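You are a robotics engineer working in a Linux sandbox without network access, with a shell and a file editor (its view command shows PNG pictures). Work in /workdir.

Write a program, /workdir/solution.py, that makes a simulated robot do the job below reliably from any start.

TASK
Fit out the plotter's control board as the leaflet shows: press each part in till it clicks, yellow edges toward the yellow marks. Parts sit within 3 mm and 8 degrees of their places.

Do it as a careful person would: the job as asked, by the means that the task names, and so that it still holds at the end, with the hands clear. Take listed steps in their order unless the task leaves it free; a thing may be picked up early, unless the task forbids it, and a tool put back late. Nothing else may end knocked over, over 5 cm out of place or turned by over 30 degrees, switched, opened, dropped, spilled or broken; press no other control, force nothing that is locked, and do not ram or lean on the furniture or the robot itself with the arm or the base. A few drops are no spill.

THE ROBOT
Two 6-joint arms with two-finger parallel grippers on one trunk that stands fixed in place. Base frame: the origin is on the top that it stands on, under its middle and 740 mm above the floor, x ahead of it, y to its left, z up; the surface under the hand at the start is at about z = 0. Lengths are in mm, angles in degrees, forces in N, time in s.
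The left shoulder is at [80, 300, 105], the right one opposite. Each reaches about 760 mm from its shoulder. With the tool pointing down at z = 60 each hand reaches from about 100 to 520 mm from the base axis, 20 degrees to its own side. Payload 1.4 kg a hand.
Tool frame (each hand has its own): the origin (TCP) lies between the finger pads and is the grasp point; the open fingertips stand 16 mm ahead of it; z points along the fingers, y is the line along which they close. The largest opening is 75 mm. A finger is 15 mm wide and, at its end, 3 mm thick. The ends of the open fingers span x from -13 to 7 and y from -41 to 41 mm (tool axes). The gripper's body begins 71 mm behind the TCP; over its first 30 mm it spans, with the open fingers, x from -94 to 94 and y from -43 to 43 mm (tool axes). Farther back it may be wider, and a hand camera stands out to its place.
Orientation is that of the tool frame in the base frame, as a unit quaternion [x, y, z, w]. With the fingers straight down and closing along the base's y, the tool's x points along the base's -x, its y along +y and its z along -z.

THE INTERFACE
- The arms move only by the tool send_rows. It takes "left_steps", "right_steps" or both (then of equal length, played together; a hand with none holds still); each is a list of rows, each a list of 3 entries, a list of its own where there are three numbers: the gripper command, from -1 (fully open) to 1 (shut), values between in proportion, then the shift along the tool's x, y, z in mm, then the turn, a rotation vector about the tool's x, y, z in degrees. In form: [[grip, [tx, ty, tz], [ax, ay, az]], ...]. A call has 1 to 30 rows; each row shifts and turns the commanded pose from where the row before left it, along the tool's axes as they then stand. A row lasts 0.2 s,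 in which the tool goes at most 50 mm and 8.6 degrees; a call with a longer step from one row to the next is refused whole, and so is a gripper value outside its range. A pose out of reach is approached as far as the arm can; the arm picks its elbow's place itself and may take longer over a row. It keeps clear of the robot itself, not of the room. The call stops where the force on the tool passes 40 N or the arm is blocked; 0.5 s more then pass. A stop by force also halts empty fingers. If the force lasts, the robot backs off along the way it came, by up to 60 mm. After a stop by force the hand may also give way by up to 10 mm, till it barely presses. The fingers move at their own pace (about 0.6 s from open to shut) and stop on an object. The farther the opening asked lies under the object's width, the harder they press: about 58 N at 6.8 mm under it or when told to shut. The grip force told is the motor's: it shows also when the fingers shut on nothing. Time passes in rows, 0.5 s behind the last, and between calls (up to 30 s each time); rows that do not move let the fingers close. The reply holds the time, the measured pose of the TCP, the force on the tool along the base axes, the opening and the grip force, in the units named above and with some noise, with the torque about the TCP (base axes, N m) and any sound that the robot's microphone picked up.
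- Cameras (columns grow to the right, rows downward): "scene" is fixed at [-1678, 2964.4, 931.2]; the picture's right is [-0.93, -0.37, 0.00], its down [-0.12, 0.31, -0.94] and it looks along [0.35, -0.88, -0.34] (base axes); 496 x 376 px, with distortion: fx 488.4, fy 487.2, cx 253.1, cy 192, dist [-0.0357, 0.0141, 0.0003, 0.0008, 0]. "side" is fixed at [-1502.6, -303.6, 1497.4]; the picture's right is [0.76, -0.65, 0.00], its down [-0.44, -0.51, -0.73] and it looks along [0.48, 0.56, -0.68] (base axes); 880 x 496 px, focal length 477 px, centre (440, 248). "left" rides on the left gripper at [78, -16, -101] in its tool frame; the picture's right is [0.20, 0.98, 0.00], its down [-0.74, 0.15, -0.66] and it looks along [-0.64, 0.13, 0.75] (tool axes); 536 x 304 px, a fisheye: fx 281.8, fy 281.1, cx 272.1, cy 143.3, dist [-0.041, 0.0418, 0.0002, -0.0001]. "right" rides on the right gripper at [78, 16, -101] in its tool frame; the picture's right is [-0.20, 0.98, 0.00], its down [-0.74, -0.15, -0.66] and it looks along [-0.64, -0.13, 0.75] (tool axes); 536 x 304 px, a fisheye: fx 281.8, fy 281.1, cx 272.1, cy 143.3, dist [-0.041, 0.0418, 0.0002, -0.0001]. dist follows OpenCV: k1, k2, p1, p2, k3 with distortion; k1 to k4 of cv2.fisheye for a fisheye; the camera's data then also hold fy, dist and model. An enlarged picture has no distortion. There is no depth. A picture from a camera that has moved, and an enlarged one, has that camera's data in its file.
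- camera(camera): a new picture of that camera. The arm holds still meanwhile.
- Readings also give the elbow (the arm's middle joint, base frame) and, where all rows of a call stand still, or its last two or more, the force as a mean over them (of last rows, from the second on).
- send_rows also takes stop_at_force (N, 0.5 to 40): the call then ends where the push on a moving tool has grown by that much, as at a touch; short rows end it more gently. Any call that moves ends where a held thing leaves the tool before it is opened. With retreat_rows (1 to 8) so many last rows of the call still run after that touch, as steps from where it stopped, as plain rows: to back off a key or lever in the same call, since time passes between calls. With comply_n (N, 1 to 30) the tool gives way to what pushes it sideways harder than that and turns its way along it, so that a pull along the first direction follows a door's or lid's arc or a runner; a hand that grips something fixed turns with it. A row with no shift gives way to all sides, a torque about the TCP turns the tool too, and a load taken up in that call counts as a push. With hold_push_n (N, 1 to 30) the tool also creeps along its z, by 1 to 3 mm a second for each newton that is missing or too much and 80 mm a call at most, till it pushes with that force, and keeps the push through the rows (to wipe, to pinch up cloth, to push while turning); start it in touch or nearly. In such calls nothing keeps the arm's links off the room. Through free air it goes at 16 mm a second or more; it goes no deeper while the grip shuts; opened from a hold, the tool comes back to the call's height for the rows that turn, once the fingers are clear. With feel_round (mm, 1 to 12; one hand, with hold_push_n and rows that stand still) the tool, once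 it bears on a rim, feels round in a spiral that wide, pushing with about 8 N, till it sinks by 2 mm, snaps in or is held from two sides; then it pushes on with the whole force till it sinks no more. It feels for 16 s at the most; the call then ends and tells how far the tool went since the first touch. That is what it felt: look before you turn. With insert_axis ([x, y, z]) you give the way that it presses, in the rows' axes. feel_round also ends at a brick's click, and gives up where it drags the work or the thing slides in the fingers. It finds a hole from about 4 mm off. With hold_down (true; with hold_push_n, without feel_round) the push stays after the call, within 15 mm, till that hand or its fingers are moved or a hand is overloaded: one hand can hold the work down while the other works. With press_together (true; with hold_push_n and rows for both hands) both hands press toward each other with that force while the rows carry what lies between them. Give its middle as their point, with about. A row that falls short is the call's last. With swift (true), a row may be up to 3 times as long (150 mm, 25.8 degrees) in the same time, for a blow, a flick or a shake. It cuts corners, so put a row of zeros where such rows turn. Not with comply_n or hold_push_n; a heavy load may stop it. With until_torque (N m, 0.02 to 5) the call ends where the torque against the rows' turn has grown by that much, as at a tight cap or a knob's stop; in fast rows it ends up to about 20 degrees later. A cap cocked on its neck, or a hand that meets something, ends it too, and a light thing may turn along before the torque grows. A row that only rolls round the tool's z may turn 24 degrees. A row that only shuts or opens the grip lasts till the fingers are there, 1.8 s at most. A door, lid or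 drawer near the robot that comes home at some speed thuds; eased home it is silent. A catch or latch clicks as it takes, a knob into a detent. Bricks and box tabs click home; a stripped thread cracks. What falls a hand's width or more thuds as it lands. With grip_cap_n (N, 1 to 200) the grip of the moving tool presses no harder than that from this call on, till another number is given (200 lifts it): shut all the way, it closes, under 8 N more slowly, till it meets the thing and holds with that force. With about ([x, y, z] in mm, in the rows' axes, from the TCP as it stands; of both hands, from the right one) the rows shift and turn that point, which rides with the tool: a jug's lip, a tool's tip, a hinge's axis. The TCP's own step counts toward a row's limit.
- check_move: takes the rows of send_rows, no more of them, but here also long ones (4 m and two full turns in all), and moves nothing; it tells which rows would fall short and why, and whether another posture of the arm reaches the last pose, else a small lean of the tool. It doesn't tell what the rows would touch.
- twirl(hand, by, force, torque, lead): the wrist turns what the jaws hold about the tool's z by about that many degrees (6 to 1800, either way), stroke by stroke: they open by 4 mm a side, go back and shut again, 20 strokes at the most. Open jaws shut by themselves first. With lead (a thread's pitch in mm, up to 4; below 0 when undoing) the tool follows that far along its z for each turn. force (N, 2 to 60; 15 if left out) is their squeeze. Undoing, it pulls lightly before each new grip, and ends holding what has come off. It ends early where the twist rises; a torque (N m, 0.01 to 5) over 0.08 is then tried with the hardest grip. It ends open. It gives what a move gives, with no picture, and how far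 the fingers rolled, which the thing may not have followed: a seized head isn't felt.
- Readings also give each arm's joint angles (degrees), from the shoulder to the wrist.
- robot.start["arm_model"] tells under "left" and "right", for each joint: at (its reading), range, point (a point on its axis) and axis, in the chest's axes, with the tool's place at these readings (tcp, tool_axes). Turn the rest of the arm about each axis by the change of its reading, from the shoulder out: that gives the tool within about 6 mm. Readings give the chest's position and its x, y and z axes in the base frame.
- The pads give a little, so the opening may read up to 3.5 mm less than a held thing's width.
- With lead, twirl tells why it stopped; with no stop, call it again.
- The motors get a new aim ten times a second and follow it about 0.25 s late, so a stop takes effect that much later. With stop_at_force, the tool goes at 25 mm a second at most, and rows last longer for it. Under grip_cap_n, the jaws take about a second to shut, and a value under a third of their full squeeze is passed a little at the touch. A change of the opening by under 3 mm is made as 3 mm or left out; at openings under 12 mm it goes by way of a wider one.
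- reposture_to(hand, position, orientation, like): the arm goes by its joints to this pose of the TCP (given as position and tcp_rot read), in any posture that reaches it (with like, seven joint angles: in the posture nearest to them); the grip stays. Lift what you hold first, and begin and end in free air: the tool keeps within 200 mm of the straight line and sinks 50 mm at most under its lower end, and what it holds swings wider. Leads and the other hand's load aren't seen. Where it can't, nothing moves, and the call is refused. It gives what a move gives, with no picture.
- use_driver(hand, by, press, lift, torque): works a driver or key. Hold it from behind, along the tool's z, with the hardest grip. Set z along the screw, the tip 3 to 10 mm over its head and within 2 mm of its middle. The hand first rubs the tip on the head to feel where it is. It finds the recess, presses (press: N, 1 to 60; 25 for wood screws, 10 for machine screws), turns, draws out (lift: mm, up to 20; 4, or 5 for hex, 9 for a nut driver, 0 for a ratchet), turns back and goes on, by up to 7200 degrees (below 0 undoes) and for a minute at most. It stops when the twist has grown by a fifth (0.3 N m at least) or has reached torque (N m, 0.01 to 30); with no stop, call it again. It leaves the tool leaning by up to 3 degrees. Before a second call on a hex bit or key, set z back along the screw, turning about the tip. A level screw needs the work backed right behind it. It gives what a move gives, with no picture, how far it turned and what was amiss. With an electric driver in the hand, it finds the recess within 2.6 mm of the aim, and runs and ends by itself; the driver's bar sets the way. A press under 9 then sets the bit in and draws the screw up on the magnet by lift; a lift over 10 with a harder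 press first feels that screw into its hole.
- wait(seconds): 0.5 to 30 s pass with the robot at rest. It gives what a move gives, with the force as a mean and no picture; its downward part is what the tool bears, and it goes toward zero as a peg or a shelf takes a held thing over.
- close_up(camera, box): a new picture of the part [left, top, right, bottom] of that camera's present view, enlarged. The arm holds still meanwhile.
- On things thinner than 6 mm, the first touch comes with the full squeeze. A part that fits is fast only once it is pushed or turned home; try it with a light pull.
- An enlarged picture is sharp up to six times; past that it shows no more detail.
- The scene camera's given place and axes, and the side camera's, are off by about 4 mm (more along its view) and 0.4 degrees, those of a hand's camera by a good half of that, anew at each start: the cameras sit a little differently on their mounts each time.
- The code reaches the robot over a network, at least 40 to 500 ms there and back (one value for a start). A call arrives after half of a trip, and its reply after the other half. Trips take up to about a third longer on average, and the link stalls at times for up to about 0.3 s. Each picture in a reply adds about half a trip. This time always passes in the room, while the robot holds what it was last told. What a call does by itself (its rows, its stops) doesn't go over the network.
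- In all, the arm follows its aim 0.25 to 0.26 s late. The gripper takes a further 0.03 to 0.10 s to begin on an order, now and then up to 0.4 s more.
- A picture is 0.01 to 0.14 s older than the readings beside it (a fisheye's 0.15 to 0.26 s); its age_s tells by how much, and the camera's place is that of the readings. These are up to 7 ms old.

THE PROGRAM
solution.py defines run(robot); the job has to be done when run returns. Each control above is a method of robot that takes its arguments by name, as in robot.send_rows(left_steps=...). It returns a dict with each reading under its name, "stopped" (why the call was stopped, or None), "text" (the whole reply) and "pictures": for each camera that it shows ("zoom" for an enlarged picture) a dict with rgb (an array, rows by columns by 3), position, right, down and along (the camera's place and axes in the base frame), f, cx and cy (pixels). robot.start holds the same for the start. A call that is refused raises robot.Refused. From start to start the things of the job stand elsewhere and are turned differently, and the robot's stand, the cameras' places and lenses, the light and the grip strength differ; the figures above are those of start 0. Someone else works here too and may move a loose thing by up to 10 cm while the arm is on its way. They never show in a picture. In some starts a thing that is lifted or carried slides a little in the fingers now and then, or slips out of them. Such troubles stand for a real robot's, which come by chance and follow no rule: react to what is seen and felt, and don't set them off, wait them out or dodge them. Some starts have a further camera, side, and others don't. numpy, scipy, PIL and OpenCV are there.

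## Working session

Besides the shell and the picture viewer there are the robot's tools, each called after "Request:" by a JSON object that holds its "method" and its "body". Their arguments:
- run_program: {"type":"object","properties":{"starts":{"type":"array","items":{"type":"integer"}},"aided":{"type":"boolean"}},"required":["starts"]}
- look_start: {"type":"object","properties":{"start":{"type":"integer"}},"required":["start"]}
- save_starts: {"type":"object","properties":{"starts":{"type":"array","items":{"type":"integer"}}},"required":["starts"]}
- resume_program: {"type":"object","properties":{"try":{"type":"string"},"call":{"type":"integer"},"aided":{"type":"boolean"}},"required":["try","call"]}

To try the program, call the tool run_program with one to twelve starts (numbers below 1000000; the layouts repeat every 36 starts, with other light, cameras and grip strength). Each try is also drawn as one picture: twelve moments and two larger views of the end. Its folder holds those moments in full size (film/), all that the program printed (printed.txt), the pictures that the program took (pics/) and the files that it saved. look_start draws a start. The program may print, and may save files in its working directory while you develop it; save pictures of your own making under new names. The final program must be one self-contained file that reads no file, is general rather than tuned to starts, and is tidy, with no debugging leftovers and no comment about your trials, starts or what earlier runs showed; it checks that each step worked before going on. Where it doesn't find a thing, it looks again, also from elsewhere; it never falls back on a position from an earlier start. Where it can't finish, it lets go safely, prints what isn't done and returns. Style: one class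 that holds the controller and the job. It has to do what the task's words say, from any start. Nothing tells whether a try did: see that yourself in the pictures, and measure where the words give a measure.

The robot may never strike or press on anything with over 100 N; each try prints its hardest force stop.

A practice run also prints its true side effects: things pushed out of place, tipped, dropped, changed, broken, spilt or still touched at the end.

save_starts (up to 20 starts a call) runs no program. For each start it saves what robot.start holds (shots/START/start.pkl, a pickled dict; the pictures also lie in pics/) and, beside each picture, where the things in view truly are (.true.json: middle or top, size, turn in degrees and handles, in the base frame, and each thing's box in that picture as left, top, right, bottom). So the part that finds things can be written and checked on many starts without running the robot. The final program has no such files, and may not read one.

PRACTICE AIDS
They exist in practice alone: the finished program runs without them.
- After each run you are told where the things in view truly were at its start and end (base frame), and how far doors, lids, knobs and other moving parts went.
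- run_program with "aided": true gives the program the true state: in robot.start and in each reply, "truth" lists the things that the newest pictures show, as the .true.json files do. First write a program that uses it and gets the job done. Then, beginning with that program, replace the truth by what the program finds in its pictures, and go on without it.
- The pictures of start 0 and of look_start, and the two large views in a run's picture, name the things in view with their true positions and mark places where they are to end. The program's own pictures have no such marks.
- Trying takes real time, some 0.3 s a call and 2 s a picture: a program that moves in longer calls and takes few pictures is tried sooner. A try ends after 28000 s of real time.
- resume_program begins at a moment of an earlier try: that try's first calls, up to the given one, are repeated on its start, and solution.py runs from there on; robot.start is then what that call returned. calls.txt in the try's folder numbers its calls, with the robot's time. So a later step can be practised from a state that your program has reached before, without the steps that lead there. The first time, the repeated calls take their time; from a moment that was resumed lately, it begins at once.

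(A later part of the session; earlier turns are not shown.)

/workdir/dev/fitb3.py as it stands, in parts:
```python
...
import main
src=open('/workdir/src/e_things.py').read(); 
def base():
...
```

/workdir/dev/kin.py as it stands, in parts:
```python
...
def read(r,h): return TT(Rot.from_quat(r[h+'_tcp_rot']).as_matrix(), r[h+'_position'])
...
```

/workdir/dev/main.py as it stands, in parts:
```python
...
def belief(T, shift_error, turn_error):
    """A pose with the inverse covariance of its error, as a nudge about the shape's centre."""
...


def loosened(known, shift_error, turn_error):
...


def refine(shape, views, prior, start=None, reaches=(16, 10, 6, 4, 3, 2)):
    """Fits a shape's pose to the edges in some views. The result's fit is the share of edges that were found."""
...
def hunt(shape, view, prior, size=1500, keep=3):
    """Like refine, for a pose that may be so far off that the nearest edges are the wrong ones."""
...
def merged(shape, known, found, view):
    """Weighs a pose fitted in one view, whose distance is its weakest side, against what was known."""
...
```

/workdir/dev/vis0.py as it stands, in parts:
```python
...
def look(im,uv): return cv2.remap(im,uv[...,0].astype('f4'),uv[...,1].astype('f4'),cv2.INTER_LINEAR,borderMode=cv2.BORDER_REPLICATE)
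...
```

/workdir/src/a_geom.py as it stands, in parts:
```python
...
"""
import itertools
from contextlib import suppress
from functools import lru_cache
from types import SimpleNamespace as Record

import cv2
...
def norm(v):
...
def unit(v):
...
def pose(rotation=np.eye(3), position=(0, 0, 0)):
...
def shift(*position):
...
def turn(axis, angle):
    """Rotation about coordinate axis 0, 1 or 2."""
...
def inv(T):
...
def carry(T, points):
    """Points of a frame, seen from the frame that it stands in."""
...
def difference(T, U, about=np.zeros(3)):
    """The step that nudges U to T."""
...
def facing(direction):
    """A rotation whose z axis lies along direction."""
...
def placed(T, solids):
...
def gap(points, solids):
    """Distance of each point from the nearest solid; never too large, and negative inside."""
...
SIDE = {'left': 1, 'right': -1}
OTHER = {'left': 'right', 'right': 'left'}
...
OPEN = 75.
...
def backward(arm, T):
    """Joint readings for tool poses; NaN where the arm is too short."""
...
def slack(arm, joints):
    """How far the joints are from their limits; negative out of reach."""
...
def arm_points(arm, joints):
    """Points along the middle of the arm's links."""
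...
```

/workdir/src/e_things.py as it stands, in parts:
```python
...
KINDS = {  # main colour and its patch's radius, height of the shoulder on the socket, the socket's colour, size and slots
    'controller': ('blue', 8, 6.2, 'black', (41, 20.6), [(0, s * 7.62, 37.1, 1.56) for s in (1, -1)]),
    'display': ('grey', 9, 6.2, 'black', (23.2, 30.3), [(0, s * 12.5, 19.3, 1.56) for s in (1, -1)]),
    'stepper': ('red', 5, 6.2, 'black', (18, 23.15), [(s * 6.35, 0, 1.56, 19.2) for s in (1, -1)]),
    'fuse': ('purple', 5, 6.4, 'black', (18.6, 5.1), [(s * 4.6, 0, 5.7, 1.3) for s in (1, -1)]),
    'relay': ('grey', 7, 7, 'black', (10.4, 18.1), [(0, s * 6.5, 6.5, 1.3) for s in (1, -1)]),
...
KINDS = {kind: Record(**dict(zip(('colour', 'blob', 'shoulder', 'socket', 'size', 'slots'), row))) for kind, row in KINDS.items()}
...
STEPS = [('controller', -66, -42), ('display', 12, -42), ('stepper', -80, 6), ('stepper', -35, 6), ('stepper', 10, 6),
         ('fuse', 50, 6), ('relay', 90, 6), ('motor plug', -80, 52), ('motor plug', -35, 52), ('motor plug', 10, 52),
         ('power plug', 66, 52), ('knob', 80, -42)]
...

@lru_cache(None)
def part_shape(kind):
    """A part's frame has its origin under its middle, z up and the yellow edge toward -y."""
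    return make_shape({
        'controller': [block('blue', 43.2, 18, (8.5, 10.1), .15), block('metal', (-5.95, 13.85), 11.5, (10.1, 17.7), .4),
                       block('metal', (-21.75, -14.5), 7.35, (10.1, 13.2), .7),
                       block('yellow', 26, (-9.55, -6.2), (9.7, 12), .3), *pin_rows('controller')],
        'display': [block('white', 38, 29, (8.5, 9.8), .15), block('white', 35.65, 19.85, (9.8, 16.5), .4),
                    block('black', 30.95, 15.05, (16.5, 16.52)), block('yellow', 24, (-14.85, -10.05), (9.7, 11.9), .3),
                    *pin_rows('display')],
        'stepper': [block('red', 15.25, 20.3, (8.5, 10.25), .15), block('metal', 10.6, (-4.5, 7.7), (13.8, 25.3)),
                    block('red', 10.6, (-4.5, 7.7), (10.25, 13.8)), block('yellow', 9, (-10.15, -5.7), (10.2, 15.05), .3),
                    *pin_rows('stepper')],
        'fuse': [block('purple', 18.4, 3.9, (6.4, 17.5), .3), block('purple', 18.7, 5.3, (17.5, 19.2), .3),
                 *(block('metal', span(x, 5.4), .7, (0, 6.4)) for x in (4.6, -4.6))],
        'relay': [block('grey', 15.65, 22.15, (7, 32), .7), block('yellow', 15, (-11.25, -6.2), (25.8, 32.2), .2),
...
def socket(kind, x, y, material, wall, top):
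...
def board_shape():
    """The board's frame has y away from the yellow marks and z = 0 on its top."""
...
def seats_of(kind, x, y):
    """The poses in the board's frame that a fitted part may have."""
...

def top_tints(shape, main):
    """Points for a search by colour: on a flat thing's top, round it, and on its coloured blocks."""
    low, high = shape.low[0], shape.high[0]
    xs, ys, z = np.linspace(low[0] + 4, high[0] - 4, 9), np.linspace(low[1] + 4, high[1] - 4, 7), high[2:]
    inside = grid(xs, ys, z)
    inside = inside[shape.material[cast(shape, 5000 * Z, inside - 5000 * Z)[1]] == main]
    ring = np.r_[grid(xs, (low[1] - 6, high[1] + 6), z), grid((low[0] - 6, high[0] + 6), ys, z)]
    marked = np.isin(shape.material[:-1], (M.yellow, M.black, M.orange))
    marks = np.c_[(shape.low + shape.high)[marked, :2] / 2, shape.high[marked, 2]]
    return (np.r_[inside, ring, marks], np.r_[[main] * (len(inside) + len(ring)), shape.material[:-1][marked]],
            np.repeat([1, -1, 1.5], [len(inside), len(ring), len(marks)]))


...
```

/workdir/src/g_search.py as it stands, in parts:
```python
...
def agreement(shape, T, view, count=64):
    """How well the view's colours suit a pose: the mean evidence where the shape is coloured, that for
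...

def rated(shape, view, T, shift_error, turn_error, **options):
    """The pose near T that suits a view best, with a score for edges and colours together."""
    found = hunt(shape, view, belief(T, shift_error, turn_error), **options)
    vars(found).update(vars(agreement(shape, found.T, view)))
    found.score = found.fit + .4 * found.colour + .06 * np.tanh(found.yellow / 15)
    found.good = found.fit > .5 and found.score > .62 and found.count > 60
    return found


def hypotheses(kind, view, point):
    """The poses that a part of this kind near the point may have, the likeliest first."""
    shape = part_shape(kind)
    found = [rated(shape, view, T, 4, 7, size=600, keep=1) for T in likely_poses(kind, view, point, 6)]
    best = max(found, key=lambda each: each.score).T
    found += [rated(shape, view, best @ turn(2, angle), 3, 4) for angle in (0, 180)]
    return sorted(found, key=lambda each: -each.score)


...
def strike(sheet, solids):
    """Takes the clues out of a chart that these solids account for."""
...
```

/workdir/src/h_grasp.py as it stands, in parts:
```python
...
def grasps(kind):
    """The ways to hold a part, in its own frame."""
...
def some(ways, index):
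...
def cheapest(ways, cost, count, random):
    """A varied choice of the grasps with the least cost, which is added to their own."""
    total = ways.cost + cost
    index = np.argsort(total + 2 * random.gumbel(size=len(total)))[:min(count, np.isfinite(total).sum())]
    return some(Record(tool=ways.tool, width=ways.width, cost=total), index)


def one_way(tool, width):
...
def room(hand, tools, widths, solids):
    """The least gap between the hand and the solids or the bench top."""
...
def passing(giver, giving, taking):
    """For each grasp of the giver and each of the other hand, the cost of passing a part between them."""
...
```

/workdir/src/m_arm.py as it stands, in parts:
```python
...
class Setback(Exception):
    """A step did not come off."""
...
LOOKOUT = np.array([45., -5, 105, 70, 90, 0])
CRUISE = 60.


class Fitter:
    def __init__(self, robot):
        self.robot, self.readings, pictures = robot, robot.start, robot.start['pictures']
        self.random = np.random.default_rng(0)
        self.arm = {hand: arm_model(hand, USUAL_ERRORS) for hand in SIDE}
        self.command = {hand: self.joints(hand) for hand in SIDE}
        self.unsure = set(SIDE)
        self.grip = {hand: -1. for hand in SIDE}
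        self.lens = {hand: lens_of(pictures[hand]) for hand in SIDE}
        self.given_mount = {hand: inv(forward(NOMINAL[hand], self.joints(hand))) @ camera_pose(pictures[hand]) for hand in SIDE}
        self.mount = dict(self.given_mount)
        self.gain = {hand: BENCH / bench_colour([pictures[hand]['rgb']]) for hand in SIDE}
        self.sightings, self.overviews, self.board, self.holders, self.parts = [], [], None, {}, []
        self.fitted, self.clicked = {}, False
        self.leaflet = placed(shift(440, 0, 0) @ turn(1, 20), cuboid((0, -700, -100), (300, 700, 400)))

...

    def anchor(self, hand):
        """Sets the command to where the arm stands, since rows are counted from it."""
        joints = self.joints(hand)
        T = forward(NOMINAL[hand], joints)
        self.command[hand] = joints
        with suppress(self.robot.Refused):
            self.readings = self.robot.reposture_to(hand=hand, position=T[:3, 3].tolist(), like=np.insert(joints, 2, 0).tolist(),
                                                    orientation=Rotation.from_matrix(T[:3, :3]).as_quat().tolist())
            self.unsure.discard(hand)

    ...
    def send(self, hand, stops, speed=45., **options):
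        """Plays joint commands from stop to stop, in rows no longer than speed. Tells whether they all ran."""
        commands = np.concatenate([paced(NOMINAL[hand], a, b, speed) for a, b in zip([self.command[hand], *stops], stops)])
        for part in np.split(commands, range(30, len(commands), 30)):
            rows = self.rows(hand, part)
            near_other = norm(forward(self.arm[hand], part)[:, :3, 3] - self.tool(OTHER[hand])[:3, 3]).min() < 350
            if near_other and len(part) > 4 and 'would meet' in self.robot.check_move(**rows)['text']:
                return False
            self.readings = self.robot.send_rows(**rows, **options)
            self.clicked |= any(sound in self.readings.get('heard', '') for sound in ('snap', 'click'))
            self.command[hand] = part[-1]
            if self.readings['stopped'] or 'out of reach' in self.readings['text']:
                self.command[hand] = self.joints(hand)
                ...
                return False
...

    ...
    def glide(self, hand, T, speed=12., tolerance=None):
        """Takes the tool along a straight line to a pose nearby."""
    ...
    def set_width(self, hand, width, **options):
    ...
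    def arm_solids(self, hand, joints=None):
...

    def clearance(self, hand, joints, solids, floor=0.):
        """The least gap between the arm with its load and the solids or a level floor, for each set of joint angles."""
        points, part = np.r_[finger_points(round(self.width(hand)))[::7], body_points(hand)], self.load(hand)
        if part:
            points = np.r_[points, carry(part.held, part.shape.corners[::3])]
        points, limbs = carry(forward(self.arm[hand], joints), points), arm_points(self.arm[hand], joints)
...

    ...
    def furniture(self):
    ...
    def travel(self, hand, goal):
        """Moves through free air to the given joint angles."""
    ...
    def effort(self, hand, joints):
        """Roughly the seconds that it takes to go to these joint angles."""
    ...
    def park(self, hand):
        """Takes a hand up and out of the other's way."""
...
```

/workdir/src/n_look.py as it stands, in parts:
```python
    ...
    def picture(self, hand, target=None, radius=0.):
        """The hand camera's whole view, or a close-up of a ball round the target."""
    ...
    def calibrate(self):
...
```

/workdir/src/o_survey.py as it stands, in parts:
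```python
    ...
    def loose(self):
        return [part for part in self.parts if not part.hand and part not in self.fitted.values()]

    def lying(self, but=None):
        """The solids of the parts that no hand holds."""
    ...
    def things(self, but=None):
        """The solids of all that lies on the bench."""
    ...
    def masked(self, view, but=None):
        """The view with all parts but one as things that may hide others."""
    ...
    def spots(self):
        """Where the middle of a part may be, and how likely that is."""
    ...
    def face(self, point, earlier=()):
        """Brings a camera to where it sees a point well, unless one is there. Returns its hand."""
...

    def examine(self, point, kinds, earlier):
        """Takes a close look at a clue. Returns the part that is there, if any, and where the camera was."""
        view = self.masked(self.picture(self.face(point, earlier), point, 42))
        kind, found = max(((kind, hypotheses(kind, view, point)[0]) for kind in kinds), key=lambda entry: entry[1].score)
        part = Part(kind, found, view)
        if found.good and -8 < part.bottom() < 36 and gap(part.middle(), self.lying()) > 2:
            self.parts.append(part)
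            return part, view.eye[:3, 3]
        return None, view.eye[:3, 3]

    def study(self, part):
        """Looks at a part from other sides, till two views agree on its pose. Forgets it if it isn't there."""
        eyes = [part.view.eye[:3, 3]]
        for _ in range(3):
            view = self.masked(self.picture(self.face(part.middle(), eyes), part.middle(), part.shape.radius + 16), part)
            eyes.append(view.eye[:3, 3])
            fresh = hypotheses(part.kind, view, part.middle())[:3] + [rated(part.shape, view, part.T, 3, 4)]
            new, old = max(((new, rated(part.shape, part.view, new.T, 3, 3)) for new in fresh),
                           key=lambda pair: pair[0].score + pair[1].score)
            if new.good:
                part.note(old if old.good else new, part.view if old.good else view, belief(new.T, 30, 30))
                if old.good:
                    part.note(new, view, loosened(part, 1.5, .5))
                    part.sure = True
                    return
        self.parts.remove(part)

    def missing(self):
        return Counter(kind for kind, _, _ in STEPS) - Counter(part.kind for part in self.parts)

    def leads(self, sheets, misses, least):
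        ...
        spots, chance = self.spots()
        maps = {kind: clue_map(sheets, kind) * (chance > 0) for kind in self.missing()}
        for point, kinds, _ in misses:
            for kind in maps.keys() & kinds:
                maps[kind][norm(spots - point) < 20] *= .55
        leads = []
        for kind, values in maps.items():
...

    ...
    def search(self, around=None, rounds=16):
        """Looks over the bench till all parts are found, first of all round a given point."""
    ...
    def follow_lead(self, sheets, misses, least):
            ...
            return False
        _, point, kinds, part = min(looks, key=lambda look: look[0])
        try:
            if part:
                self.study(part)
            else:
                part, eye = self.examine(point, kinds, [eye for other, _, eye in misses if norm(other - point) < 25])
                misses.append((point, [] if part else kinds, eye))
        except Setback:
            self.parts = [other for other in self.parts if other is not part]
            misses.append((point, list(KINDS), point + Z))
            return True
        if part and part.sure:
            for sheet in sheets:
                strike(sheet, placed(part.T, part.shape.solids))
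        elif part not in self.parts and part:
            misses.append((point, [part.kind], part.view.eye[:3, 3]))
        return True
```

```bash
cd /workdir/src; python3 - <<'E'
import re
def sub(f,a,b,n=1):
    s=open(f).read(); assert s.count(a)>=1,(f,a); open(f,'w').write(s.replace(a,b) if n==0 else s.replace(a,b,n))
sub('a_geom.py','import itertools\nfrom contextlib import suppress\nfrom functools import lru_cache\n','import itertools\nfrom collections import Counter\nfrom contextlib import suppress\nfrom functools import lru_cache, partial\n')
open('g_search.py','a').write('''

# ---------------------------------------------------------------- what is known of a part

def new_part(kind, T):
    """A part lies at T, unless a hand has it at the pose held in its tool frame. Once fitted, it has a step."""
    return Record(kind=kind, shape=part_shape(kind), T=T, weight=belief(T, 30, 30).weight, eye=None, view=None, sure=False,
                  yellow=0., hand=None, held=None, step=None)


def middle(part):
    return carry(part.T, part.shape.centre)


def lowest(shape, T):
    return carry(T, shape.corners)[..., 2].min(-1)


def note(part, found, view, known):
    """Takes a sight of a part into its pose. Tells whether the yellow edge is on the side where it was thought to be."""
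    part.T, part.weight = merged(part.shape, known, found, view)
    part.view, view.cache = view, view.cache
    part.yellow += np.tanh((found.yellow - agreement(part.shape, found.T @ turn(2, 180), view).yellow) / 15)
    if part.yellow < -.3:
        part.T, part.yellow = part.T @ turn(2, 180), -part.yellow
        return False
    return True
''')
sub('g_search.py',"    part.view, view.cache = view, view.cache\n","    part.view = view\n")
sub('g_search.py',"eye=None, view=None","view=None")
sub('m_arm.py',"        self.fitted, self.clicked = {}, False\n","        self.clicked = False\n")
sub('o_survey.py',"if not part.hand and part not in self.fitted.values()]\n","if not part.hand and part.step is None]\n\n    def forget(self, part):\n        self.parts = [other for other in self.parts if other is not part]\n")
s=open('o_survey.py').read()
a=s.index("    def examine("); b=s.index("    def missing(")
s=s[:a]+'''    def examine(self, point, kinds, earlier):
        """Takes a close look at a clue. Returns the part that is there, if any, and where the camera was."""
        view = self.masked(self.picture(self.face(point, earlier), point, 42))
        kind, found = max(((kind, hypotheses(kind, view, point)[0]) for kind in kinds), key=lambda entry: entry[1].score)
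        part = new_part(kind, found.T)
        if not (found.good and -8 < lowest(part.shape, part.T) < 36 and gap(middle(part), self.lying()) > 2):
            return None, view.eye[:3, 3]
        note(part, found, view, part)
        self.parts.append(part)
        return part, view.eye[:3, 3]

    def study(self, part):
        """Looks at a part from other sides, till two views agree on its pose. Forgets it if it isn't there."""
        eyes = [part.view.eye[:3, 3]]
        for _ in range(3):
            view = self.masked(self.picture(self.face(middle(part), eyes), middle(part), part.shape.radius + 16), part)
            eyes.append(view.eye[:3, 3])
            fresh = hypotheses(part.kind, view, middle(part))[:3] + [rated(part.shape, view, part.T, 3, 4)]
            new, old = max(((new, rated(part.shape, part.view, new.T, 3, 3)) for new in fresh),
                           key=lambda pair: pair[0].score + pair[1].score)
            if new.good:
                first, part.yellow = (old, part.view) if old.good else (new, view), 1.
                note(part, *first, belief(new.T, 30, 30))
                if old.good:
                    note(part, new, view, loosened(part, 1.5, .5))
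                    part.sure = True
                    return
        self.forget(part)

'''+s[b:]
s=s.replace("part.middle()","middle(part)")
a=s.index("        _, point, kinds, part = min(looks")
s=s[:a]+'''        _, point, kinds, part = min(looks, key=lambda look: look[0])
        try:
            if part:
                self.study(part)
                if part.sure:
                    for sheet in sheets:
                        strike(sheet, placed(part.T, part.shape.solids))
                else:
                    misses.append((point, [part.kind], part.view.eye[:3, 3]))
            else:
                found, eye = self.examine(point, kinds, [eye for other, _, eye in misses if norm(other - point) < 25])
                misses.append((point, [] if found else kinds, eye))
        except Setback:
            self.forget(part)
            misses.append((point, list(KINDS), point + Z))
        return True
'''
s=s.replace("for kind in self.missing()}\n        for point, kinds, _ in misses:","for kind in self.missing()}\n        for part in self.parts:\n            for values in maps.values():\n                values[norm(spots[:, :2] - middle(part)[:2]) < part.shape.radius * (.6 if part.sure else 1.2)] = 0\n        for point, kinds, _ in misses:")
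open('o_survey.py','w').write(s)
E
cat > p_parts.py <<'E'
    # ------------------------------------------------------------ planning how to hold a part

    def access(self, hand, shape, T, ways, play, solids):
        """The cost for a hand to come down with each of some grasps on a part at T; infinite where it can't."""
        arm, tools, cost = self.arm[hand], T @ ways.tool, np.full(len(ways.width), np.inf)
        k = np.nonzero((tools[:, 2, 2] < -.6) & (np.abs(tools[:, 2, 1]) < .5))[0]
        joints = backward(arm, np.array([tools[k], shift(0, 0, max(CRUISE - lowest(shape, T), 20)) @ tools[k]]))
        reach = slack(arm, joints).min(0)
        k, joints, reach = k[reach > 1.5], joints[:, reach > 1.5], reach[reach > 1.5]
        if len(k):
            space = room(hand, tools[k], ways.width[k] + play, solids)
            free = self.clearance(hand, joints, self.furniture(), -99, False).min(0)
            cost[k] = np.where((space > .3) & (free > 8), 8 / np.maximum(space, .3) + 12 / reach + 60 / np.maximum(free, 8)
                               + 8 * (1 + tools[k, 2, 2]) + 60 * tools[k, 2, 1] ** 2, np.inf)
        return cost

    def placing(self, hand, part, ways, goals):
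        """The cost of setting a part down at each goal with each grasp."""
        solids = self.things(part)
        return np.array([self.access(hand, part.shape, goal, ways, 6, solids) for goal in goals])

    def relays(self, part, goals):
        """For each hand, some grasps to take a part over with, and what it costs from there to bring it to a goal."""
        ways = grasps(part.kind)
        last = {hand: cheapest(ways, self.placing(hand, part, ways, goals).min(0), 50, self.random) for hand in SIDE}
        relays = {}
        for hand in SIDE:
            between, final = cheapest(ways, np.zeros(len(ways.cost)), 70, self.random), last[OTHER[hand]]
            between.cost += HANDOVER + (passing(hand, between, final) + final.cost).min(1, initial=np.inf)
            relays[hand] = Record(**{name: np.r_[values, vars(between)[name]] for name, values in vars(last[hand]).items()})
        return relays

    def prospects(self, hand, part, ways, goals, relays):
        """What it costs to bring a part from each grasp to a goal: at once, and by way of each of the other hand's relays."""
        onward = relays[OTHER[hand]]
        return self.placing(hand, part, ways, goals).min(0), HANDOVER + passing(hand, ways, onward) + onward.cost

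    def pickup(self, part, goals, relays):
        """The cost, hand and grasp of the best way to pick a part up."""
        ways, solids, best = grasps(part.kind), self.things(part), (np.inf, None, None)
        for hand in SIDE:
            cost = self.access(hand, part.shape, part.T, ways, 7, solids)
            direct = cheapest(ways, cost + self.placing(hand, part, ways, goals).min(0), 1, None)
            others = cheapest(ways, cost, 60, self.random)
            others.cost += self.prospects(hand, part, others, goals, relays)[1].min(1, initial=np.inf)
            for choice in direct, others:
                if choice.cost.min(initial=np.inf) < best[0]:
                    best = choice.cost.min(), hand, some(choice, choice.cost.argmin())
        return best

    # ------------------------------------------------------------ taking, passing and setting down

    def track(self, hand, part, shift_error, turn_error):
        """Takes a close look at a part that the hand is about to take."""
        view = self.masked(self.picture(hand, middle(part), part.shape.radius + 3 * shift_error + 4), part)
        found = rated(part.shape, view, part.T, shift_error + 1, turn_error + 2)
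        if not found.good:
            found = hypotheses(part.kind, view, middle(part))[0]
            part.sure = found.good and norm(difference(found.T, part.T)[3:]) < 25
            if not part.sure:
                raise Setback('the part is not where it was')
        if not note(part, found, view, loosened(part, shift_error, turn_error)):
            raise Setback('the part lies the other way round')

    def inspect(self, hand, part, errors=(1.5, .4, 1.5, 1.5, 5, 1.5)):
        """Looks how a part sits in the fingers. The errors are those of what is known, along the tool's axes."""
        part.T = self.tool(hand) @ part.held
        view = self.masked(self.picture(hand, middle(part), part.shape.radius + 8), part)
        axes = np.kron(np.eye(2), view.tool[:3, :3])
        for doubt in (1, 3):
            known = Record(T=view.tool @ part.held, weight=axes @ np.diag((doubt * np.array(errors)) ** -2.) @ axes.T)
            found = scored(part.shape, view, hunt(part.shape, view, known))
            if found.good:
                same = note(part, found, view, loosened(known, 3, 3))
                part.held = inv(view.tool) @ part.T
                return same
        raise Setback('the part does not sit in the fingers as it should')

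    def check_hold(self, part):
        if self.width(part.hand) < part.width - 3.5:
            part.T, part.hand, part.sure = self.tool(part.hand) @ part.held, None, False
            raise Setback('the part has left the fingers')

    def clasp(self, hand, part, way):
        """Shuts the fingers on a part, and checks by their gap that they have it."""
        self.set_width(hand, 0)
        if abs(self.width(hand) + .8 - way.width) > 2.5:
            self.set_width(hand, way.width + 10)
            self.glide(hand, self.tool(hand) @ shift(0, 0, -45))
            part.sure = False
            raise Setback('the fingers did not shut on the part')
        held = inv(self.tool(hand)) @ part.T
        held[1, 3] += (carry(inv(way.tool), part.shape.centre) - carry(held, part.shape.centre))[1]
        part.hand, part.held, part.width = hand, held, self.width(hand)

    def take(self, hand, part, way):
        """Picks a lying part up."""
        tool, openings = part.T @ way.tool, np.minimum(way.width + np.array([14., 10, 7]), OPEN)
        space = room(hand, np.array([tool] * 3), openings, self.things(part))
        up, rise = unit(Z - tool[2, 1] * tool[:3, 1]), max(CRUISE - lowest(part.shape, part.T), 20)
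        self.park(OTHER[hand])
        self.set_width(hand, openings[np.argmax(np.minimum(space, 2.5))])
        self.travel(hand, backward(self.arm[hand], shift(0, 0, rise) @ tool))
        self.track(hand, part, 2, 1)
        self.glide(hand, shift(14 * up) @ part.T @ way.tool)
        self.track(hand, part, .7, .4)
        self.glide(hand, part.T @ way.tool, 5, .5)
        self.clasp(hand, part, way)
        self.glide(hand, shift(0, 0, rise) @ self.tool(hand))
        self.check_hold(part)
        self.inspect(hand, part)

    def meeting(self, giver, part, way):
        """The giver's joint angles at which the other hand can come up to the part and the giver can draw back."""
        taker, count = OTHER[giver], 6000
        poses = pose(Rotation.random(count, self.random).as_matrix(), self.random.uniform((240, -90, 130), (400, 90, 260), (count, 3)))
        strokes = shift(np.outer((0, -.5, -1), APPROACH * Z))[:, None]
        joints = {giver: backward(self.arm[giver], poses @ inv(part.held) @ strokes), taker: backward(self.arm[taker], poses @ way.tool @ strokes)}
        reach = np.min([slack(self.arm[hand], joints[hand]) for hand in SIDE], (0, 1))
        best = np.inf, None
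        for k in np.nonzero(reach > 6)[0][:80]:
            free = min(self.clearance(hand, joints[hand][:, k], self.furniture(), 60).min() for hand in SIDE)
            apart = min(gap(arm_points(self.arm[hand], joints[hand][0, k]), self.arm_solids(OTHER[hand], joints[OTHER[hand]][0, k])).min()
                        for hand in SIDE)
            cost = 200 / reach[k] + 200 / max(free, 1) + 600 / max(apart - 50, 1) + sum(self.effort(hand, joints[hand][0, k]) for hand in SIDE)
            if free > 12 and apart > 65 and cost < best[0]:
                best = cost, joints[giver][0, k]
        return best[1]

    def hand_over(self, part, way, joints):
        """Passes a part to the other hand, with the giver at these joint angles."""
        giver, taker, width = part.hand, OTHER[part.hand], part.width
        self.park(taker)
        self.set_width(taker, way.width + 10)
        self.travel(giver, joints)
        self.check_hold(part)
        self.inspect(giver, part, (1, .4, 1, 1, 3, 1))
        try:
            self.travel(taker, backward(self.arm[taker], part.T @ way.tool @ shift(0, 0, -APPROACH)))
            self.track(taker, part, 4, 1.5)
            for distance in (30, 12):
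                self.glide(taker, part.T @ way.tool @ shift(0, 0, -distance))
                self.track(taker, part, .7, .4)
            self.glide(taker, part.T @ way.tool, 5, .5)
            self.clasp(taker, part, way)
        except Setback:
            self.back_off(taker, part)
            raise
        self.set_width(giver, width + 9)
        self.back_off(giver, part)
        self.check_hold(part)
        self.inspect(taker, part)

    def back_off(self, hand, part):
        """Draws an empty hand back from a part in the other one."""
        distance = APPROACH - norm(self.tool(hand)[:3, 3] - middle(part))
        if distance > 0:
            self.glide(hand, self.tool(hand) @ shift(0, 0, -distance))
        self.park(hand)

    def let_go(self, part):
        """Opens the fingers just enough and draws them up from a part that stands by itself."""
        hand, part.T = part.hand, self.tool(part.hand) @ part.held
        self.anchor(hand)
        self.set_width(hand, part.width + 6.5)
        part.hand, part.weight = None, belief(part.T, 2, 4).weight
        self.glide(hand, shift(0, 0, max(CRUISE - lowest(part.shape, part.T), 20)) @ self.tool(hand))

    def resting_places(self, part, count):
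        """Poses in which a part would lie by itself on the bare bench top, with room round it."""
        places = self.random.uniform((140, -330, 0), (460, 330, 0), (600, 3)) + self.board[1, 3] * Y
        places = places[gap(places + 6 * Z, np.r_[self.things(part), self.furniture()]) > 45][:count]
        rests = resting_poses(part.kind)
        return shift(places) @ turn(2, self.random.uniform(0, 360, len(places))) @ rests[np.arange(len(places)) % len(rests)]

    def set_aside(self, part):
        """Lays the held part on the bench top."""
        hand, goals = part.hand, self.resting_places(part, 200)
        cost = self.placing(hand, part, one_way(inv(part.held), part.width), goals)[:, 0]
        if not np.isfinite(cost.min(initial=np.inf)):
            raise Setback('there is no place to lay the part')
        tool = goals[cost.argmin()] @ inv(part.held)
        self.park(OTHER[hand])
        self.travel(hand, backward(self.arm[hand], shift(0, 0, CRUISE) @ tool))
        self.glide(hand, shift(0, 0, .5) @ tool, 8, .5)
        self.let_go(part)
E
cat > q_fit.py <<'E'
    # ------------------------------------------------------------ fitting parts

    def sight_seat(self, hand, seat, board):
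        """Makes the board's place more exact as this hand finds it, from a close look at a socket."""
        view = self.masked(self.picture(hand, carry(board.T, seat[:3, 3]), 70))
        found = refine(board_shape(), [view], loosened(board, 1, .2), reaches=(10, 6, 4, 3, 2))
        if found.fit < .5:
            raise Setback('the socket is not to be seen')
        return found

    def push(self, hand, force, seconds, **options):
        """Presses straight down with the tool."""
        rows = [[self.grip[hand], [0, 0, 0], [0, 0, 0]]] * round(5 * seconds)
        self.readings = self.robot.send_rows(**{hand + '_steps': rows}, hold_push_n=force,
                                             insert_axis=(-self.tool(hand)[2, :3]).tolist(), **options)
        self.listen()
        self.command[hand] = self.joints(hand)
        self.unsure.add(hand)

    def insert(self, part, seat):
        """Brings the held part over its socket and presses it in. Tells whether it clicked."""
        hand, board = part.hand, belief(self.board, 2, .4)

        def over(height):
            return shift(0, 0, height) @ board.T @ seat @ inv(part.held)

        def height():
            return (inv(board.T @ seat) @ self.tool(hand) @ part.held)[2, 3]

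        self.park(OTHER[hand])
        self.travel(hand, backward(self.arm[hand], over(max(CRUISE - lowest(part.shape, board.T @ seat), 20))))
        self.check_hold(part)
        board = self.sight_seat(hand, seat, board)
        if not self.inspect(hand, part, (1, .4, 1, 1, 3, 1)):
            return False
        self.glide(hand, over(16))
        board = self.sight_seat(hand, seat, board)
        self.glide(hand, over(11), 12, .25)
        self.clicked = False
        self.push(hand, 8, 2)
        if height() > 7:
            self.push(hand, 12, 1, feel_round=4)
        for force in (22, 30):
            if height() < 7 and not self.clicked:
                self.push(hand, force, 3)
        if self.clicked:
            self.let_go(part)
        else:
            self.anchor(hand)
            self.glide(hand, over(25))
        return self.clicked

    def in_the_way(self, goal, part):
        """A loose part that lies too near to where another is to go."""
        corners = carry(goal, np.r_[part.shape.corners, [part.shape.centre]])
        return next((other for other in self.loose() if other is not part
                     and min(gap(corners, placed(other.T, other.shape.solids)).min(),
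                             gap(carry(other.T, other.shape.corners), placed(goal, part.shape.solids)).min()) < 12), None)

    def pass_on(self, part, onward, costs):
        """Hands the part over with the best grasp for which both arms can meet. Tells whether there was one."""
        for k in np.argsort(costs)[:min(12, np.isfinite(costs).sum())]:
            joints = self.meeting(part.hand, part, some(onward, k))
            if joints is not None:
                self.hand_over(part, some(onward, k), joints)
                return True
        return False

    def advance(self, step):
        """Makes the next move toward one of the leaflet's steps."""
        kind, x, y = STEPS[step]
        seats = seats_of(kind, x, y)
        goals, part = self.board @ seats, next((part for part in self.parts if part.hand), None)
        if part and part.kind != kind:
            return self.set_aside(part)
        if part:
            way = one_way(inv(part.held), part.width + .8)
            direct = self.placing(part.hand, part, way, goals)[:, 0]
            if direct.min() < 45:
                if self.insert(part, seats[direct.argmin()]):
                    part.step = step
                return
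            relays = self.relays(part, goals)
            if not self.pass_on(part, relays[OTHER[part.hand]], self.prospects(part.hand, part, way, goals, relays)[1][0]):
                self.set_aside(part)
            return
        choice = [part for part in self.loose() if part.kind == kind]
        if not choice:
            raise Setback(f'no {kind} is to be found')
        other = self.in_the_way(goals[0], choice[0])
        if other and other.kind != kind:
            part, goals = other, self.resting_places(other, 8)
            choice = [other]
        elif other:
            choice = [other]
        relays = self.relays(choice[0], goals)
        (cost, hand, way), part = min(((self.pickup(part, goals, relays), part) for part in choice), key=lambda plan: plan[0][0])
        if hand is None:
            raise Setback(f'the {part.kind} can not be taken')
        self.take(hand, part, way)

    def recover(self):
        """Lifts the hands clear and looks again for the parts that are in doubt."""
        for hand in SIDE:
            if hand in self.unsure:
                self.anchor(hand)
            rise = CRUISE + 15 - self.tool(hand)[2, 3]
            if rise > 5:
                self.glide(hand, shift(0, 0, rise) @ self.tool(hand))
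        for part in self.loose():
            if not part.sure:
                self.forget(part)
                self.search(middle(part))

    def work(self):
        self.calibrate()
        self.search()
        for step in range(len(STEPS)):
            for _ in range(12):
                if not any(part.step == step for part in self.parts):
                    try:
                        self.advance(step)
                    except Setback:
                        with suppress(Setback):
                            self.recover()
        for hand in SIDE:
            self.park(hand)
E
cat > z_run.py <<'E'
def run(robot):
    Fitter(robot).work()
E
python3 - <<'E'
def sub(f,a,b,n=1):
    s=open(f).read(); assert s.count(a)>=1,(f,a); open(f,'w').write(s.replace(a,b) if n==0 else s.replace(a,b,n))
sub('m_arm.py',"CRUISE = 60.\n","CRUISE = 60.\nAPPROACH = 65.\nHANDOVER = 25.\n")
sub('m_arm.py',"            self.clicked |= any(sound in self.readings.get('heard', '') for sound in ('snap', 'click'))\n","            self.listen()\n")
sub('m_arm.py',"    def anchor(self, hand):","    def listen(self):\n        self.clicked |= any(sound in self.readings.get('heard', '') for sound in ('snap', 'click'))\n\n    def anchor(self, hand):")
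sub('m_arm.py',"def clearance(self, hand, joints, solids, floor=0.):","def clearance(self, hand, joints, solids, floor=0., loaded=True):")
sub('m_arm.py',"        if part:\n            points = np.r_","        if part and loaded:\n            points = np.r_")
sub('g_search.py','''def rated(shape, view, T, shift_error, turn_error, **options):
    """The pose near T that suits a view best, with a score for edges and colours together."""
    found = hunt(shape, view, belief(T, shift_error, turn_error), **options)
    vars(found)''','''def scored(shape, view, found):
    """Adds a score for edges and colours together to a fitted pose."""
    vars(found)''')
sub('g_search.py','''def hypotheses(''','''def rated(shape, view, T, shift_error, turn_error, **options):
    """The pose near T that suits a view best, with its score."""
    return scored(shape, view, hunt(shape, view, belief(T, shift_error, turn_error), **options))


def hypotheses(''')
sub('g_search.py',"hand=None, held=None, step=None)","hand=None, held=None, width=0., step=None)")
sub('h_grasp.py','''    """A varied choice of the grasps with the least cost, which is added to their own."""
    total = ways.cost + cost
    index = np.argsort(total + 2 * random.gumbel(size=len(total)))''','''    """A varied choice of the grasps with the least cost, which is added to their own."""
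    total = ways.cost + cost
    index = np.argsort(total + (2 if count > 1 else .3) * random.gumbel(size=len(total)))''')
sub('p_parts.py',"goals).min(0), 1, None)","goals).min(0), 1, self.random)")
sub('e_things.py','''def top_tints(''','''@lru_cache(None)
def resting_poses(kind):
    """The poses in which a part lies steadily on a level top."""
    shape = part_shape(kind)
    hull = ConvexHull(shape.corners)
    planes = np.unique(hull.equations.round(4), axis=0)
    heights = -planes @ np.r_[shape.centre, 1]
    feet = shape.centre + heights[:, None] * planes[:, :3]
    margins = [min(-(foot @ other[:3] + other[3]) / norm(np.cross(other[:3], plane[:3])) for other in planes
                   if 0 < other[:3] @ plane[:3] + 1 < 1.999) for foot, plane in zip(feet, planes)]
    return np.array([shift(0, 0, height) @ inv(facing(-plane[:3])) @ shift(-shape.centre)
                     for plane, height, margin in zip(planes, heights, margins) if margin > .3 * height])


def top_tints(''')
E
cd ..; python3 src/build.py; cd dev; python3 - <<'E'
from dv import *
for k in KINDS:
    t=time.time(); r=resting_poses(k); print(k,len(r),np.round(r[:,2,:3],1).tolist(),len(grasps(k).cost),round(time.time()-t,1))
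E
```

```text
controller 2 [[0.0, 0.0, 1.0], [0.0, 0.0, -1.0]] 2314 0.6
display 3 [[0.0, 1.0, 0.2], [0.0, 0.0, 1.0], [0.0, 0.0, -1.0]] 2980 0.6
stepper 5 [[1.0, 0.0, -0.2], [0.0, 0.0, 1.0], [0.0, 0.0, -1.0], [0.0, -1.0, -0.2], [-1.0, 0.0, -0.2]] 2734 0.2
fuse 2 [[0.0, 1.0, 0.1], [0.0, -1.0, 0.1]] 2663 0.2
relay 7 [[1.0, 0.0, 0.0], [0.0, 1.0, 0.0], [0.0, 1.0, 0.0], [0.0, 0.0, -1.0], [0.0, -0.0, -1.0], [0.0, -1.0, 0.0], [-1.0, 0.0, 0.0]] 4164 0.5
motor plug 7 [[1.0, 0.0, 0.0], [0.0, 1.0, 0.0], [0.0, 1.0, 0.0], [0.0, 0.0, -1.0], [0.0, -0.0, -1.0], [0.0, -1.0, 0.0], [-1.0, 0.0, 0.0]] 4847 0.3
power plug 7 [[1.0, 0.0, 0.0], [0.0, 1.0, 0.0], [0.0, 1.0, 0.0], [0.0, 0.0, -1.0], [0.0, -0.0, -1.0], [0.0, -1.0, 0.0], [-1.0, 0.0, 0.0]] 4001 0.2
knob 6 [[1.0, 0.0, 0.0], [0.0, 1.0, 0.0], [0.0, 0.0, 1.0], [0.0, 0.0, -1.0], [0.0, -1.0, 0.0], [-1.0, 0.0, 0.0]] 1440 0.1/workdir/dev/main.py:715: RuntimeWarning: divide by zero encountered in scalar divide
  margins = [min(-(foot @ other[:3] + other[3]) / norm(np.cross(other[:3], plane[:3])) for other in planes
```

Request:
{"method": "run_program", "body": {"starts": [0,1,2,3,4,5], "aided": true}}

```text
start 0: the program ran to its end; ended at 208 s after 103 calls; force stops 0; side effects: none; picture: runs/024_start0/film.png
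truly, at the start (base frame, mm): controller module middle [492.0, 237.0, 9.0], turned 74.0 degrees; display module middle [405.0, 40.0, 19.0], turned -113.0 degrees; stepper driver module middle [389.0, 356.0, 12.0], turned -61.0 degrees; stepper driver module middle [440.0, 201.0, 13.0], turned 96.0 degrees; purple fuse middle [273.0, 173.0, 2.0], turned -68.0 degrees; relay middle [482.0, -123.0, 8.0], turned 90.0 degrees; motor plug middle [363.0, -248.0, 12.0], turned 179.0 degrees; motor plug middle [505.0, -215.0, 7.0], turned -147.0 degrees; motor plug middle [224.0, -257.0, 7.0], turned 29.0 degrees; parts holder middle [341.0, 334.0, 8.0], turned -96.0 degrees; parts holder middle [334.0, -214.0, 8.0], turned -92.0 degrees; leaflet middle [658.0, 79.0, 133.0], turned -91.0 degrees
truly, at the end (base frame, mm): controller module middle [492.0, 237.0, 9.0], turned 74.0 degrees; display module middle [405.0, 40.0, 19.0], turned -113.0 degrees; stepper driver module middle [389.0, 356.0, 12.0], turned -61.0 degrees; stepper driver module middle [440.0, 201.0, 13.0], turned 96.0 degrees; stepper driver module middle [129.0, 188.0, 13.0], turned 47.0 degrees; purple fuse middle [273.0, 173.0, 2.0], turned -68.0 degrees; relay middle [482.0, -123.0, 8.0], turned 90.0 degrees; motor plug middle [363.0, -248.0, 12.0], turned 179.0 degrees; motor plug middle [505.0, -215.0, 7.0], turned -147.0 degrees; menu knob middle [137.0, 65.0, 9.0], turned 102.0 degrees; parts holder middle [341.0, 334.0, 8.0], turned -96.0 degrees; parts holder middle [334.0, -214.0, 8.0], turned -92.0 degrees
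missing {} t 207.9

start 1: the program ran to its end; ended at 253 s after 114 calls; force stops 0; side effects: none; picture: runs/024_start1/film.png
truly, at the start (base frame, mm): controller module middle [377.0, -157.0, 20.0], turned 37.0 degrees; display module middle [581.0, -356.0, 8.0], turned -18.0 degrees; stepper driver module middle [335.0, 318.0, 13.0], turned 119.0 degrees; stepper driver module middle [453.0, -13.0, 13.0], turned 110.0 degrees; purple fuse middle [464.0, 87.0, 2.0], turned -132.0 degrees; relay middle [164.0, -177.0, 8.0], turned -11.0 degrees; motor plug middle [453.0, -233.0, 7.0], turned 147.0 degrees; motor plug middle [434.0, -309.0, 7.0], turned -78.0 degrees; motor plug middle [485.0, -485.0, 7.0], turned -6.0 degrees; power plug middle [329.0, -244.0, 11.0], turned 88.0 degrees; menu knob middle [480.0, -129.0, 9.0], turned 80.0 degrees; parts holder middle [315.0, -390.0, 8.0], turned -90.0 degrees; parts holder middle [315.0, 150.0, 8.0], turned -90.0 degrees; leaflet middle [647.0, -30.0, 133.0], turned -93.0 degrees
truly, at the end (base frame, mm): controller module middle [377.0, -157.0, 20.0], turned 37.0 degrees; display module middle [581.0, -356.0, 8.0], turned -18.0 degrees; stepper driver module middle [335.0, 318.0, 13.0], turned 119.0 degrees; stepper driver module middle [453.0, -13.0, 13.0], turned 110.0 degrees; stepper driver module middle [148.0, 196.0, 13.0], turned -138.0 degrees; purple fuse middle [464.0, 87.0, 2.0], turned -132.0 degrees; relay middle [164.0, -177.0, 8.0], turned -11.0 degrees; motor plug middle [453.0, -233.0, 7.0], turned 147.0 degrees; motor plug middle [434.0, -309.0, 7.0], turned -78.0 degrees; motor plug middle [485.0, -485.0, 7.0], turned -6.0 degrees; power plug middle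 [329.0, -244.0, 11.0], turned 88.0 degrees; parts holder middle [315.0, -390.0, 8.0], turned -90.0 degrees; parts holder middle [315.0, 150.0, 8.0], turned -90.0 degrees
missing {} t 252.5

start 2: the program ran to its end; ended at 336 s after 144 calls; force stops 0; side effects: none; picture: runs/024_start2/film.png
truly, at the start (base frame, mm): controller module middle [156.0, -64.0, 9.0], turned 172.0 degrees; display module middle [455.0, -63.0, 8.0], turned 164.0 degrees; stepper driver module middle [301.0, -53.0, 23.0], turned 70.0 degrees; stepper driver module middle [314.0, 342.0, 13.0], turned -81.0 degrees; purple fuse middle [430.0, 100.0, 2.0], turned -128.0 degrees; relay middle [229.0, -254.0, 15.0], turned 82.0 degrees; motor plug middle [314.0, -8.0, 21.0], turned 119.0 degrees; motor plug middle [432.0, -257.0, 7.0], turned 29.0 degrees; motor plug middle [432.0, -355.0, 7.0], turned 60.0 degrees; power plug middle [369.0, -248.0, 6.0], turned 58.0 degrees; menu knob middle [346.0, -443.0, 9.0], turned -78.0 degrees; parts holder middle [315.0, 200.0, 8.0], turned -90.0 degrees; parts holder middle [231.0, -336.0, 8.0], turned -98.0 degrees; leaflet middle [642.0, -92.0, 133.0], turned -93.0 degrees
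truly, at the end (base frame, mm): controller module middle [156.0, -64.0, 9.0], turned 172.0 degrees; display module middle [455.0, -63.0, 8.0], turned 164.0 degrees; stepper driver module middle [198.0, 43.0, 13.0], turned -26.0 degrees; stepper driver module middle [301.0, -53.0, 23.0], turned 70.0 degrees; relay middle [229.0, -254.0, 15.0], turned 82.0 degrees; motor plug middle [314.0, -8.0, 21.0], turned 119.0 degrees; motor plug middle [432.0, -257.0, 7.0], turned 29.0 degrees; motor plug middle [432.0, -355.0, 7.0], turned 60.0 degrees; power plug middle [369.0, -248.0, 6.0], turned 58.0 degrees; menu knob middle [346.0, -443.0, 9.0], turned -78.0 degrees; parts holder middle [231.0, -336.0, 8.0], turned -98.0 degrees; parts holder middle [315.0, 200.0, 8.0], turned -90.0 degrees
missing {} t 335.7

start 3: the program ran to its end; ended at 289 s after 134 calls; force stops 0; side effects: none; picture: runs/024_start3/film.png
truly, at the start (base frame, mm): controller module middle [293.0, 189.0, 9.0], turned 95.0 degrees; display module middle [349.0, -134.0, 8.0], turned -106.0 degrees; stepper driver module middle [344.0, 160.0, 11.0], turned 89.0 degrees; stepper driver module middle [437.0, 378.0, 13.0], turned 147.0 degrees; relay middle [398.0, -153.0, 8.0], turned 11.0 degrees; motor plug middle [413.0, -331.0, 7.0], turned 6.0 degrees; motor plug middle [307.0, -62.0, 21.0], turned 27.0 degrees; motor plug middle [462.0, -158.0, 7.0], turned 176.0 degrees; power plug middle [445.0, 37.0, 6.0], turned -70.0 degrees; menu knob middle [462.0, 129.0, 9.0], turned 111.0 degrees; parts holder middle [315.0, 300.0, 8.0], turned -90.0 degrees; parts holder middle [315.0, -240.0, 8.0], turned -90.0 degrees; leaflet middle [638.0, 63.0, 133.0], turned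 -95.0 degrees
truly, at the end (base frame, mm): controller module middle [293.0, 189.0, 9.0], turned 95.0 degrees; display module middle [349.0, -134.0, 8.0], turned -106.0 degrees; stepper driver module middle [230.0, 181.0, 13.0], turned -49.0 degrees; stepper driver module middle [437.0, 378.0, 13.0], turned 147.0 degrees; purple fuse middle [148.0, 300.0, 2.0], turned 87.0 degrees; relay middle [398.0, -153.0, 8.0], turned 11.0 degrees; motor plug middle [413.0, -331.0, 7.0], turned 6.0 degrees; motor plug middle [462.0, -158.0, 7.0], turned 176.0 degrees; power plug middle [445.0, 37.0, 6.0], turned -70.0 degrees; menu knob middle [462.0, 129.0, 9.0], turned 111.0 degrees; parts holder middle [315.0, 300.0, 8.0], turned -90.0 degrees; parts holder middle [315.0, -240.0, 8.0], turned -90.0 degrees
missing {'fuse': 1} t 289.4

start 4: the program ran to its end; ended at 247 s after 135 calls; force stops 0; side effects: none; picture: runs/024_start4/film.png
truly, at the start (base frame, mm): stepper driver module middle [505.0, 343.0, 13.0], turned 175.0 degrees; stepper driver module middle [232.0, 411.0, 12.0], turned -67.0 degrees; stepper driver module middle [406.0, 450.0, 13.0], turned 31.0 degrees; purple fuse middle [275.0, 546.0, 7.0], turned -80.0 degrees; relay middle [508.0, 182.0, 8.0], turned 128.0 degrees; motor plug middle [446.0, 121.0, 7.0], turned -108.0 degrees; motor plug middle [509.0, 22.0, 7.0], turned 54.0 degrees; motor plug middle [460.0, 34.0, 7.0], turned 170.0 degrees; power plug middle [495.0, 110.0, 6.0], turned 151.0 degrees; menu knob middle [455.0, 234.0, 9.0], turned -16.0 degrees; parts holder middle [255.0, 467.0, 8.0], turned -108.0 degrees; leaflet middle [664.0, 245.0, 133.0], turned -90.0 degrees; parts holder middle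 [315.0, -40.0, 8.0], turned -90.0 degrees
truly, at the end (base frame, mm): display module middle [171.0, 197.0, 8.0], turned -78.0 degrees; stepper driver module middle [505.0, 343.0, 13.0], turned 175.0 degrees; stepper driver module middle [232.0, 411.0, 12.0], turned -67.0 degrees; stepper driver module middle [406.0, 450.0, 13.0], turned 31.0 degrees; purple fuse middle [275.0, 546.0, 7.0], turned -80.0 degrees; relay middle [508.0, 182.0, 8.0], turned 128.0 degrees; motor plug middle [446.0, 121.0, 7.0], turned -108.0 degrees; motor plug middle [509.0, 22.0, 7.0], turned 54.0 degrees; motor plug middle [460.0, 34.0, 7.0], turned 170.0 degrees; power plug middle [495.0, 110.0, 6.0], turned 151.0 degrees; menu knob middle [455.0, 234.0, 9.0], turned -16.0 degrees; parts holder middle [255.0, 467.0, 8.0], turned -108.0 degrees; parts holder middle [315.0, -40.0, 8.0], turned -90.0 degrees
missing {} t 247.4

start 5: the program ran to its end; ended at 227 s after 108 calls; force stops 0; side effects: none; picture: runs/024_start5/film.png
truly, at the start (base frame, mm): controller module middle [395.0, 66.0, 19.0], turned 166.0 degrees; display module middle [188.0, -157.0, 8.0], turned 156.0 degrees; stepper driver module middle [454.0, -83.0, 13.0], turned 42.0 degrees; stepper driver module middle [488.0, -67.0, 13.0], turned -80.0 degrees; purple fuse middle [487.0, -93.0, 2.0], turned 160.0 degrees; relay middle [426.0, -236.0, 8.0], turned -165.0 degrees; motor plug middle [348.0, -316.0, 7.0], turned -133.0 degrees; motor plug middle [353.0, -168.0, 21.0], turned -120.0 degrees; motor plug middle [310.0, -592.0, 7.0], turned 154.0 degrees; power plug middle [496.0, -265.0, 6.0], turned 42.0 degrees; menu knob middle [491.0, -413.0, 9.0], turned 157.0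 degrees; parts holder middle [315.0, -440.0, 8.0], turned -90.0 degrees; parts holder middle [377.0, 128.0, 8.0], turned -61.0 degrees; leaflet middle [638.0, -139.0, 133.0], turned -85.0 degrees
truly, at the end (base frame, mm): controller module middle [395.0, 66.0, 19.0], turned 166.0 degrees; display module middle [188.0, -157.0, 8.0], turned 156.0 degrees; stepper driver module middle [454.0, -83.0, 13.0], turned 42.0 degrees; stepper driver module middle [488.0, -67.0, 13.0], turned -80.0 degrees; purple fuse middle [487.0, -93.0, 2.0], turned 160.0 degrees; relay middle [426.0, -236.0, 8.0], turned -165.0 degrees; motor plug middle [348.0, -316.0, 7.0], turned -133.0 degrees; motor plug middle [353.0, -168.0, 21.0], turned -120.0 degrees; motor plug middle [310.0, -592.0, 7.0], turned 154.0 degrees; power plug middle [496.0, -265.0, 6.0], turned 42.0 degrees; menu knob middle [491.0, -413.0, 9.0], turned 157.0 degrees; parts holder middle [315.0, -440.0, 8.0], turned -90.0 degrees; parts holder middle [377.0, 128.0, 8.0], turned -61.0 degrees
missing {} t 227.3
```

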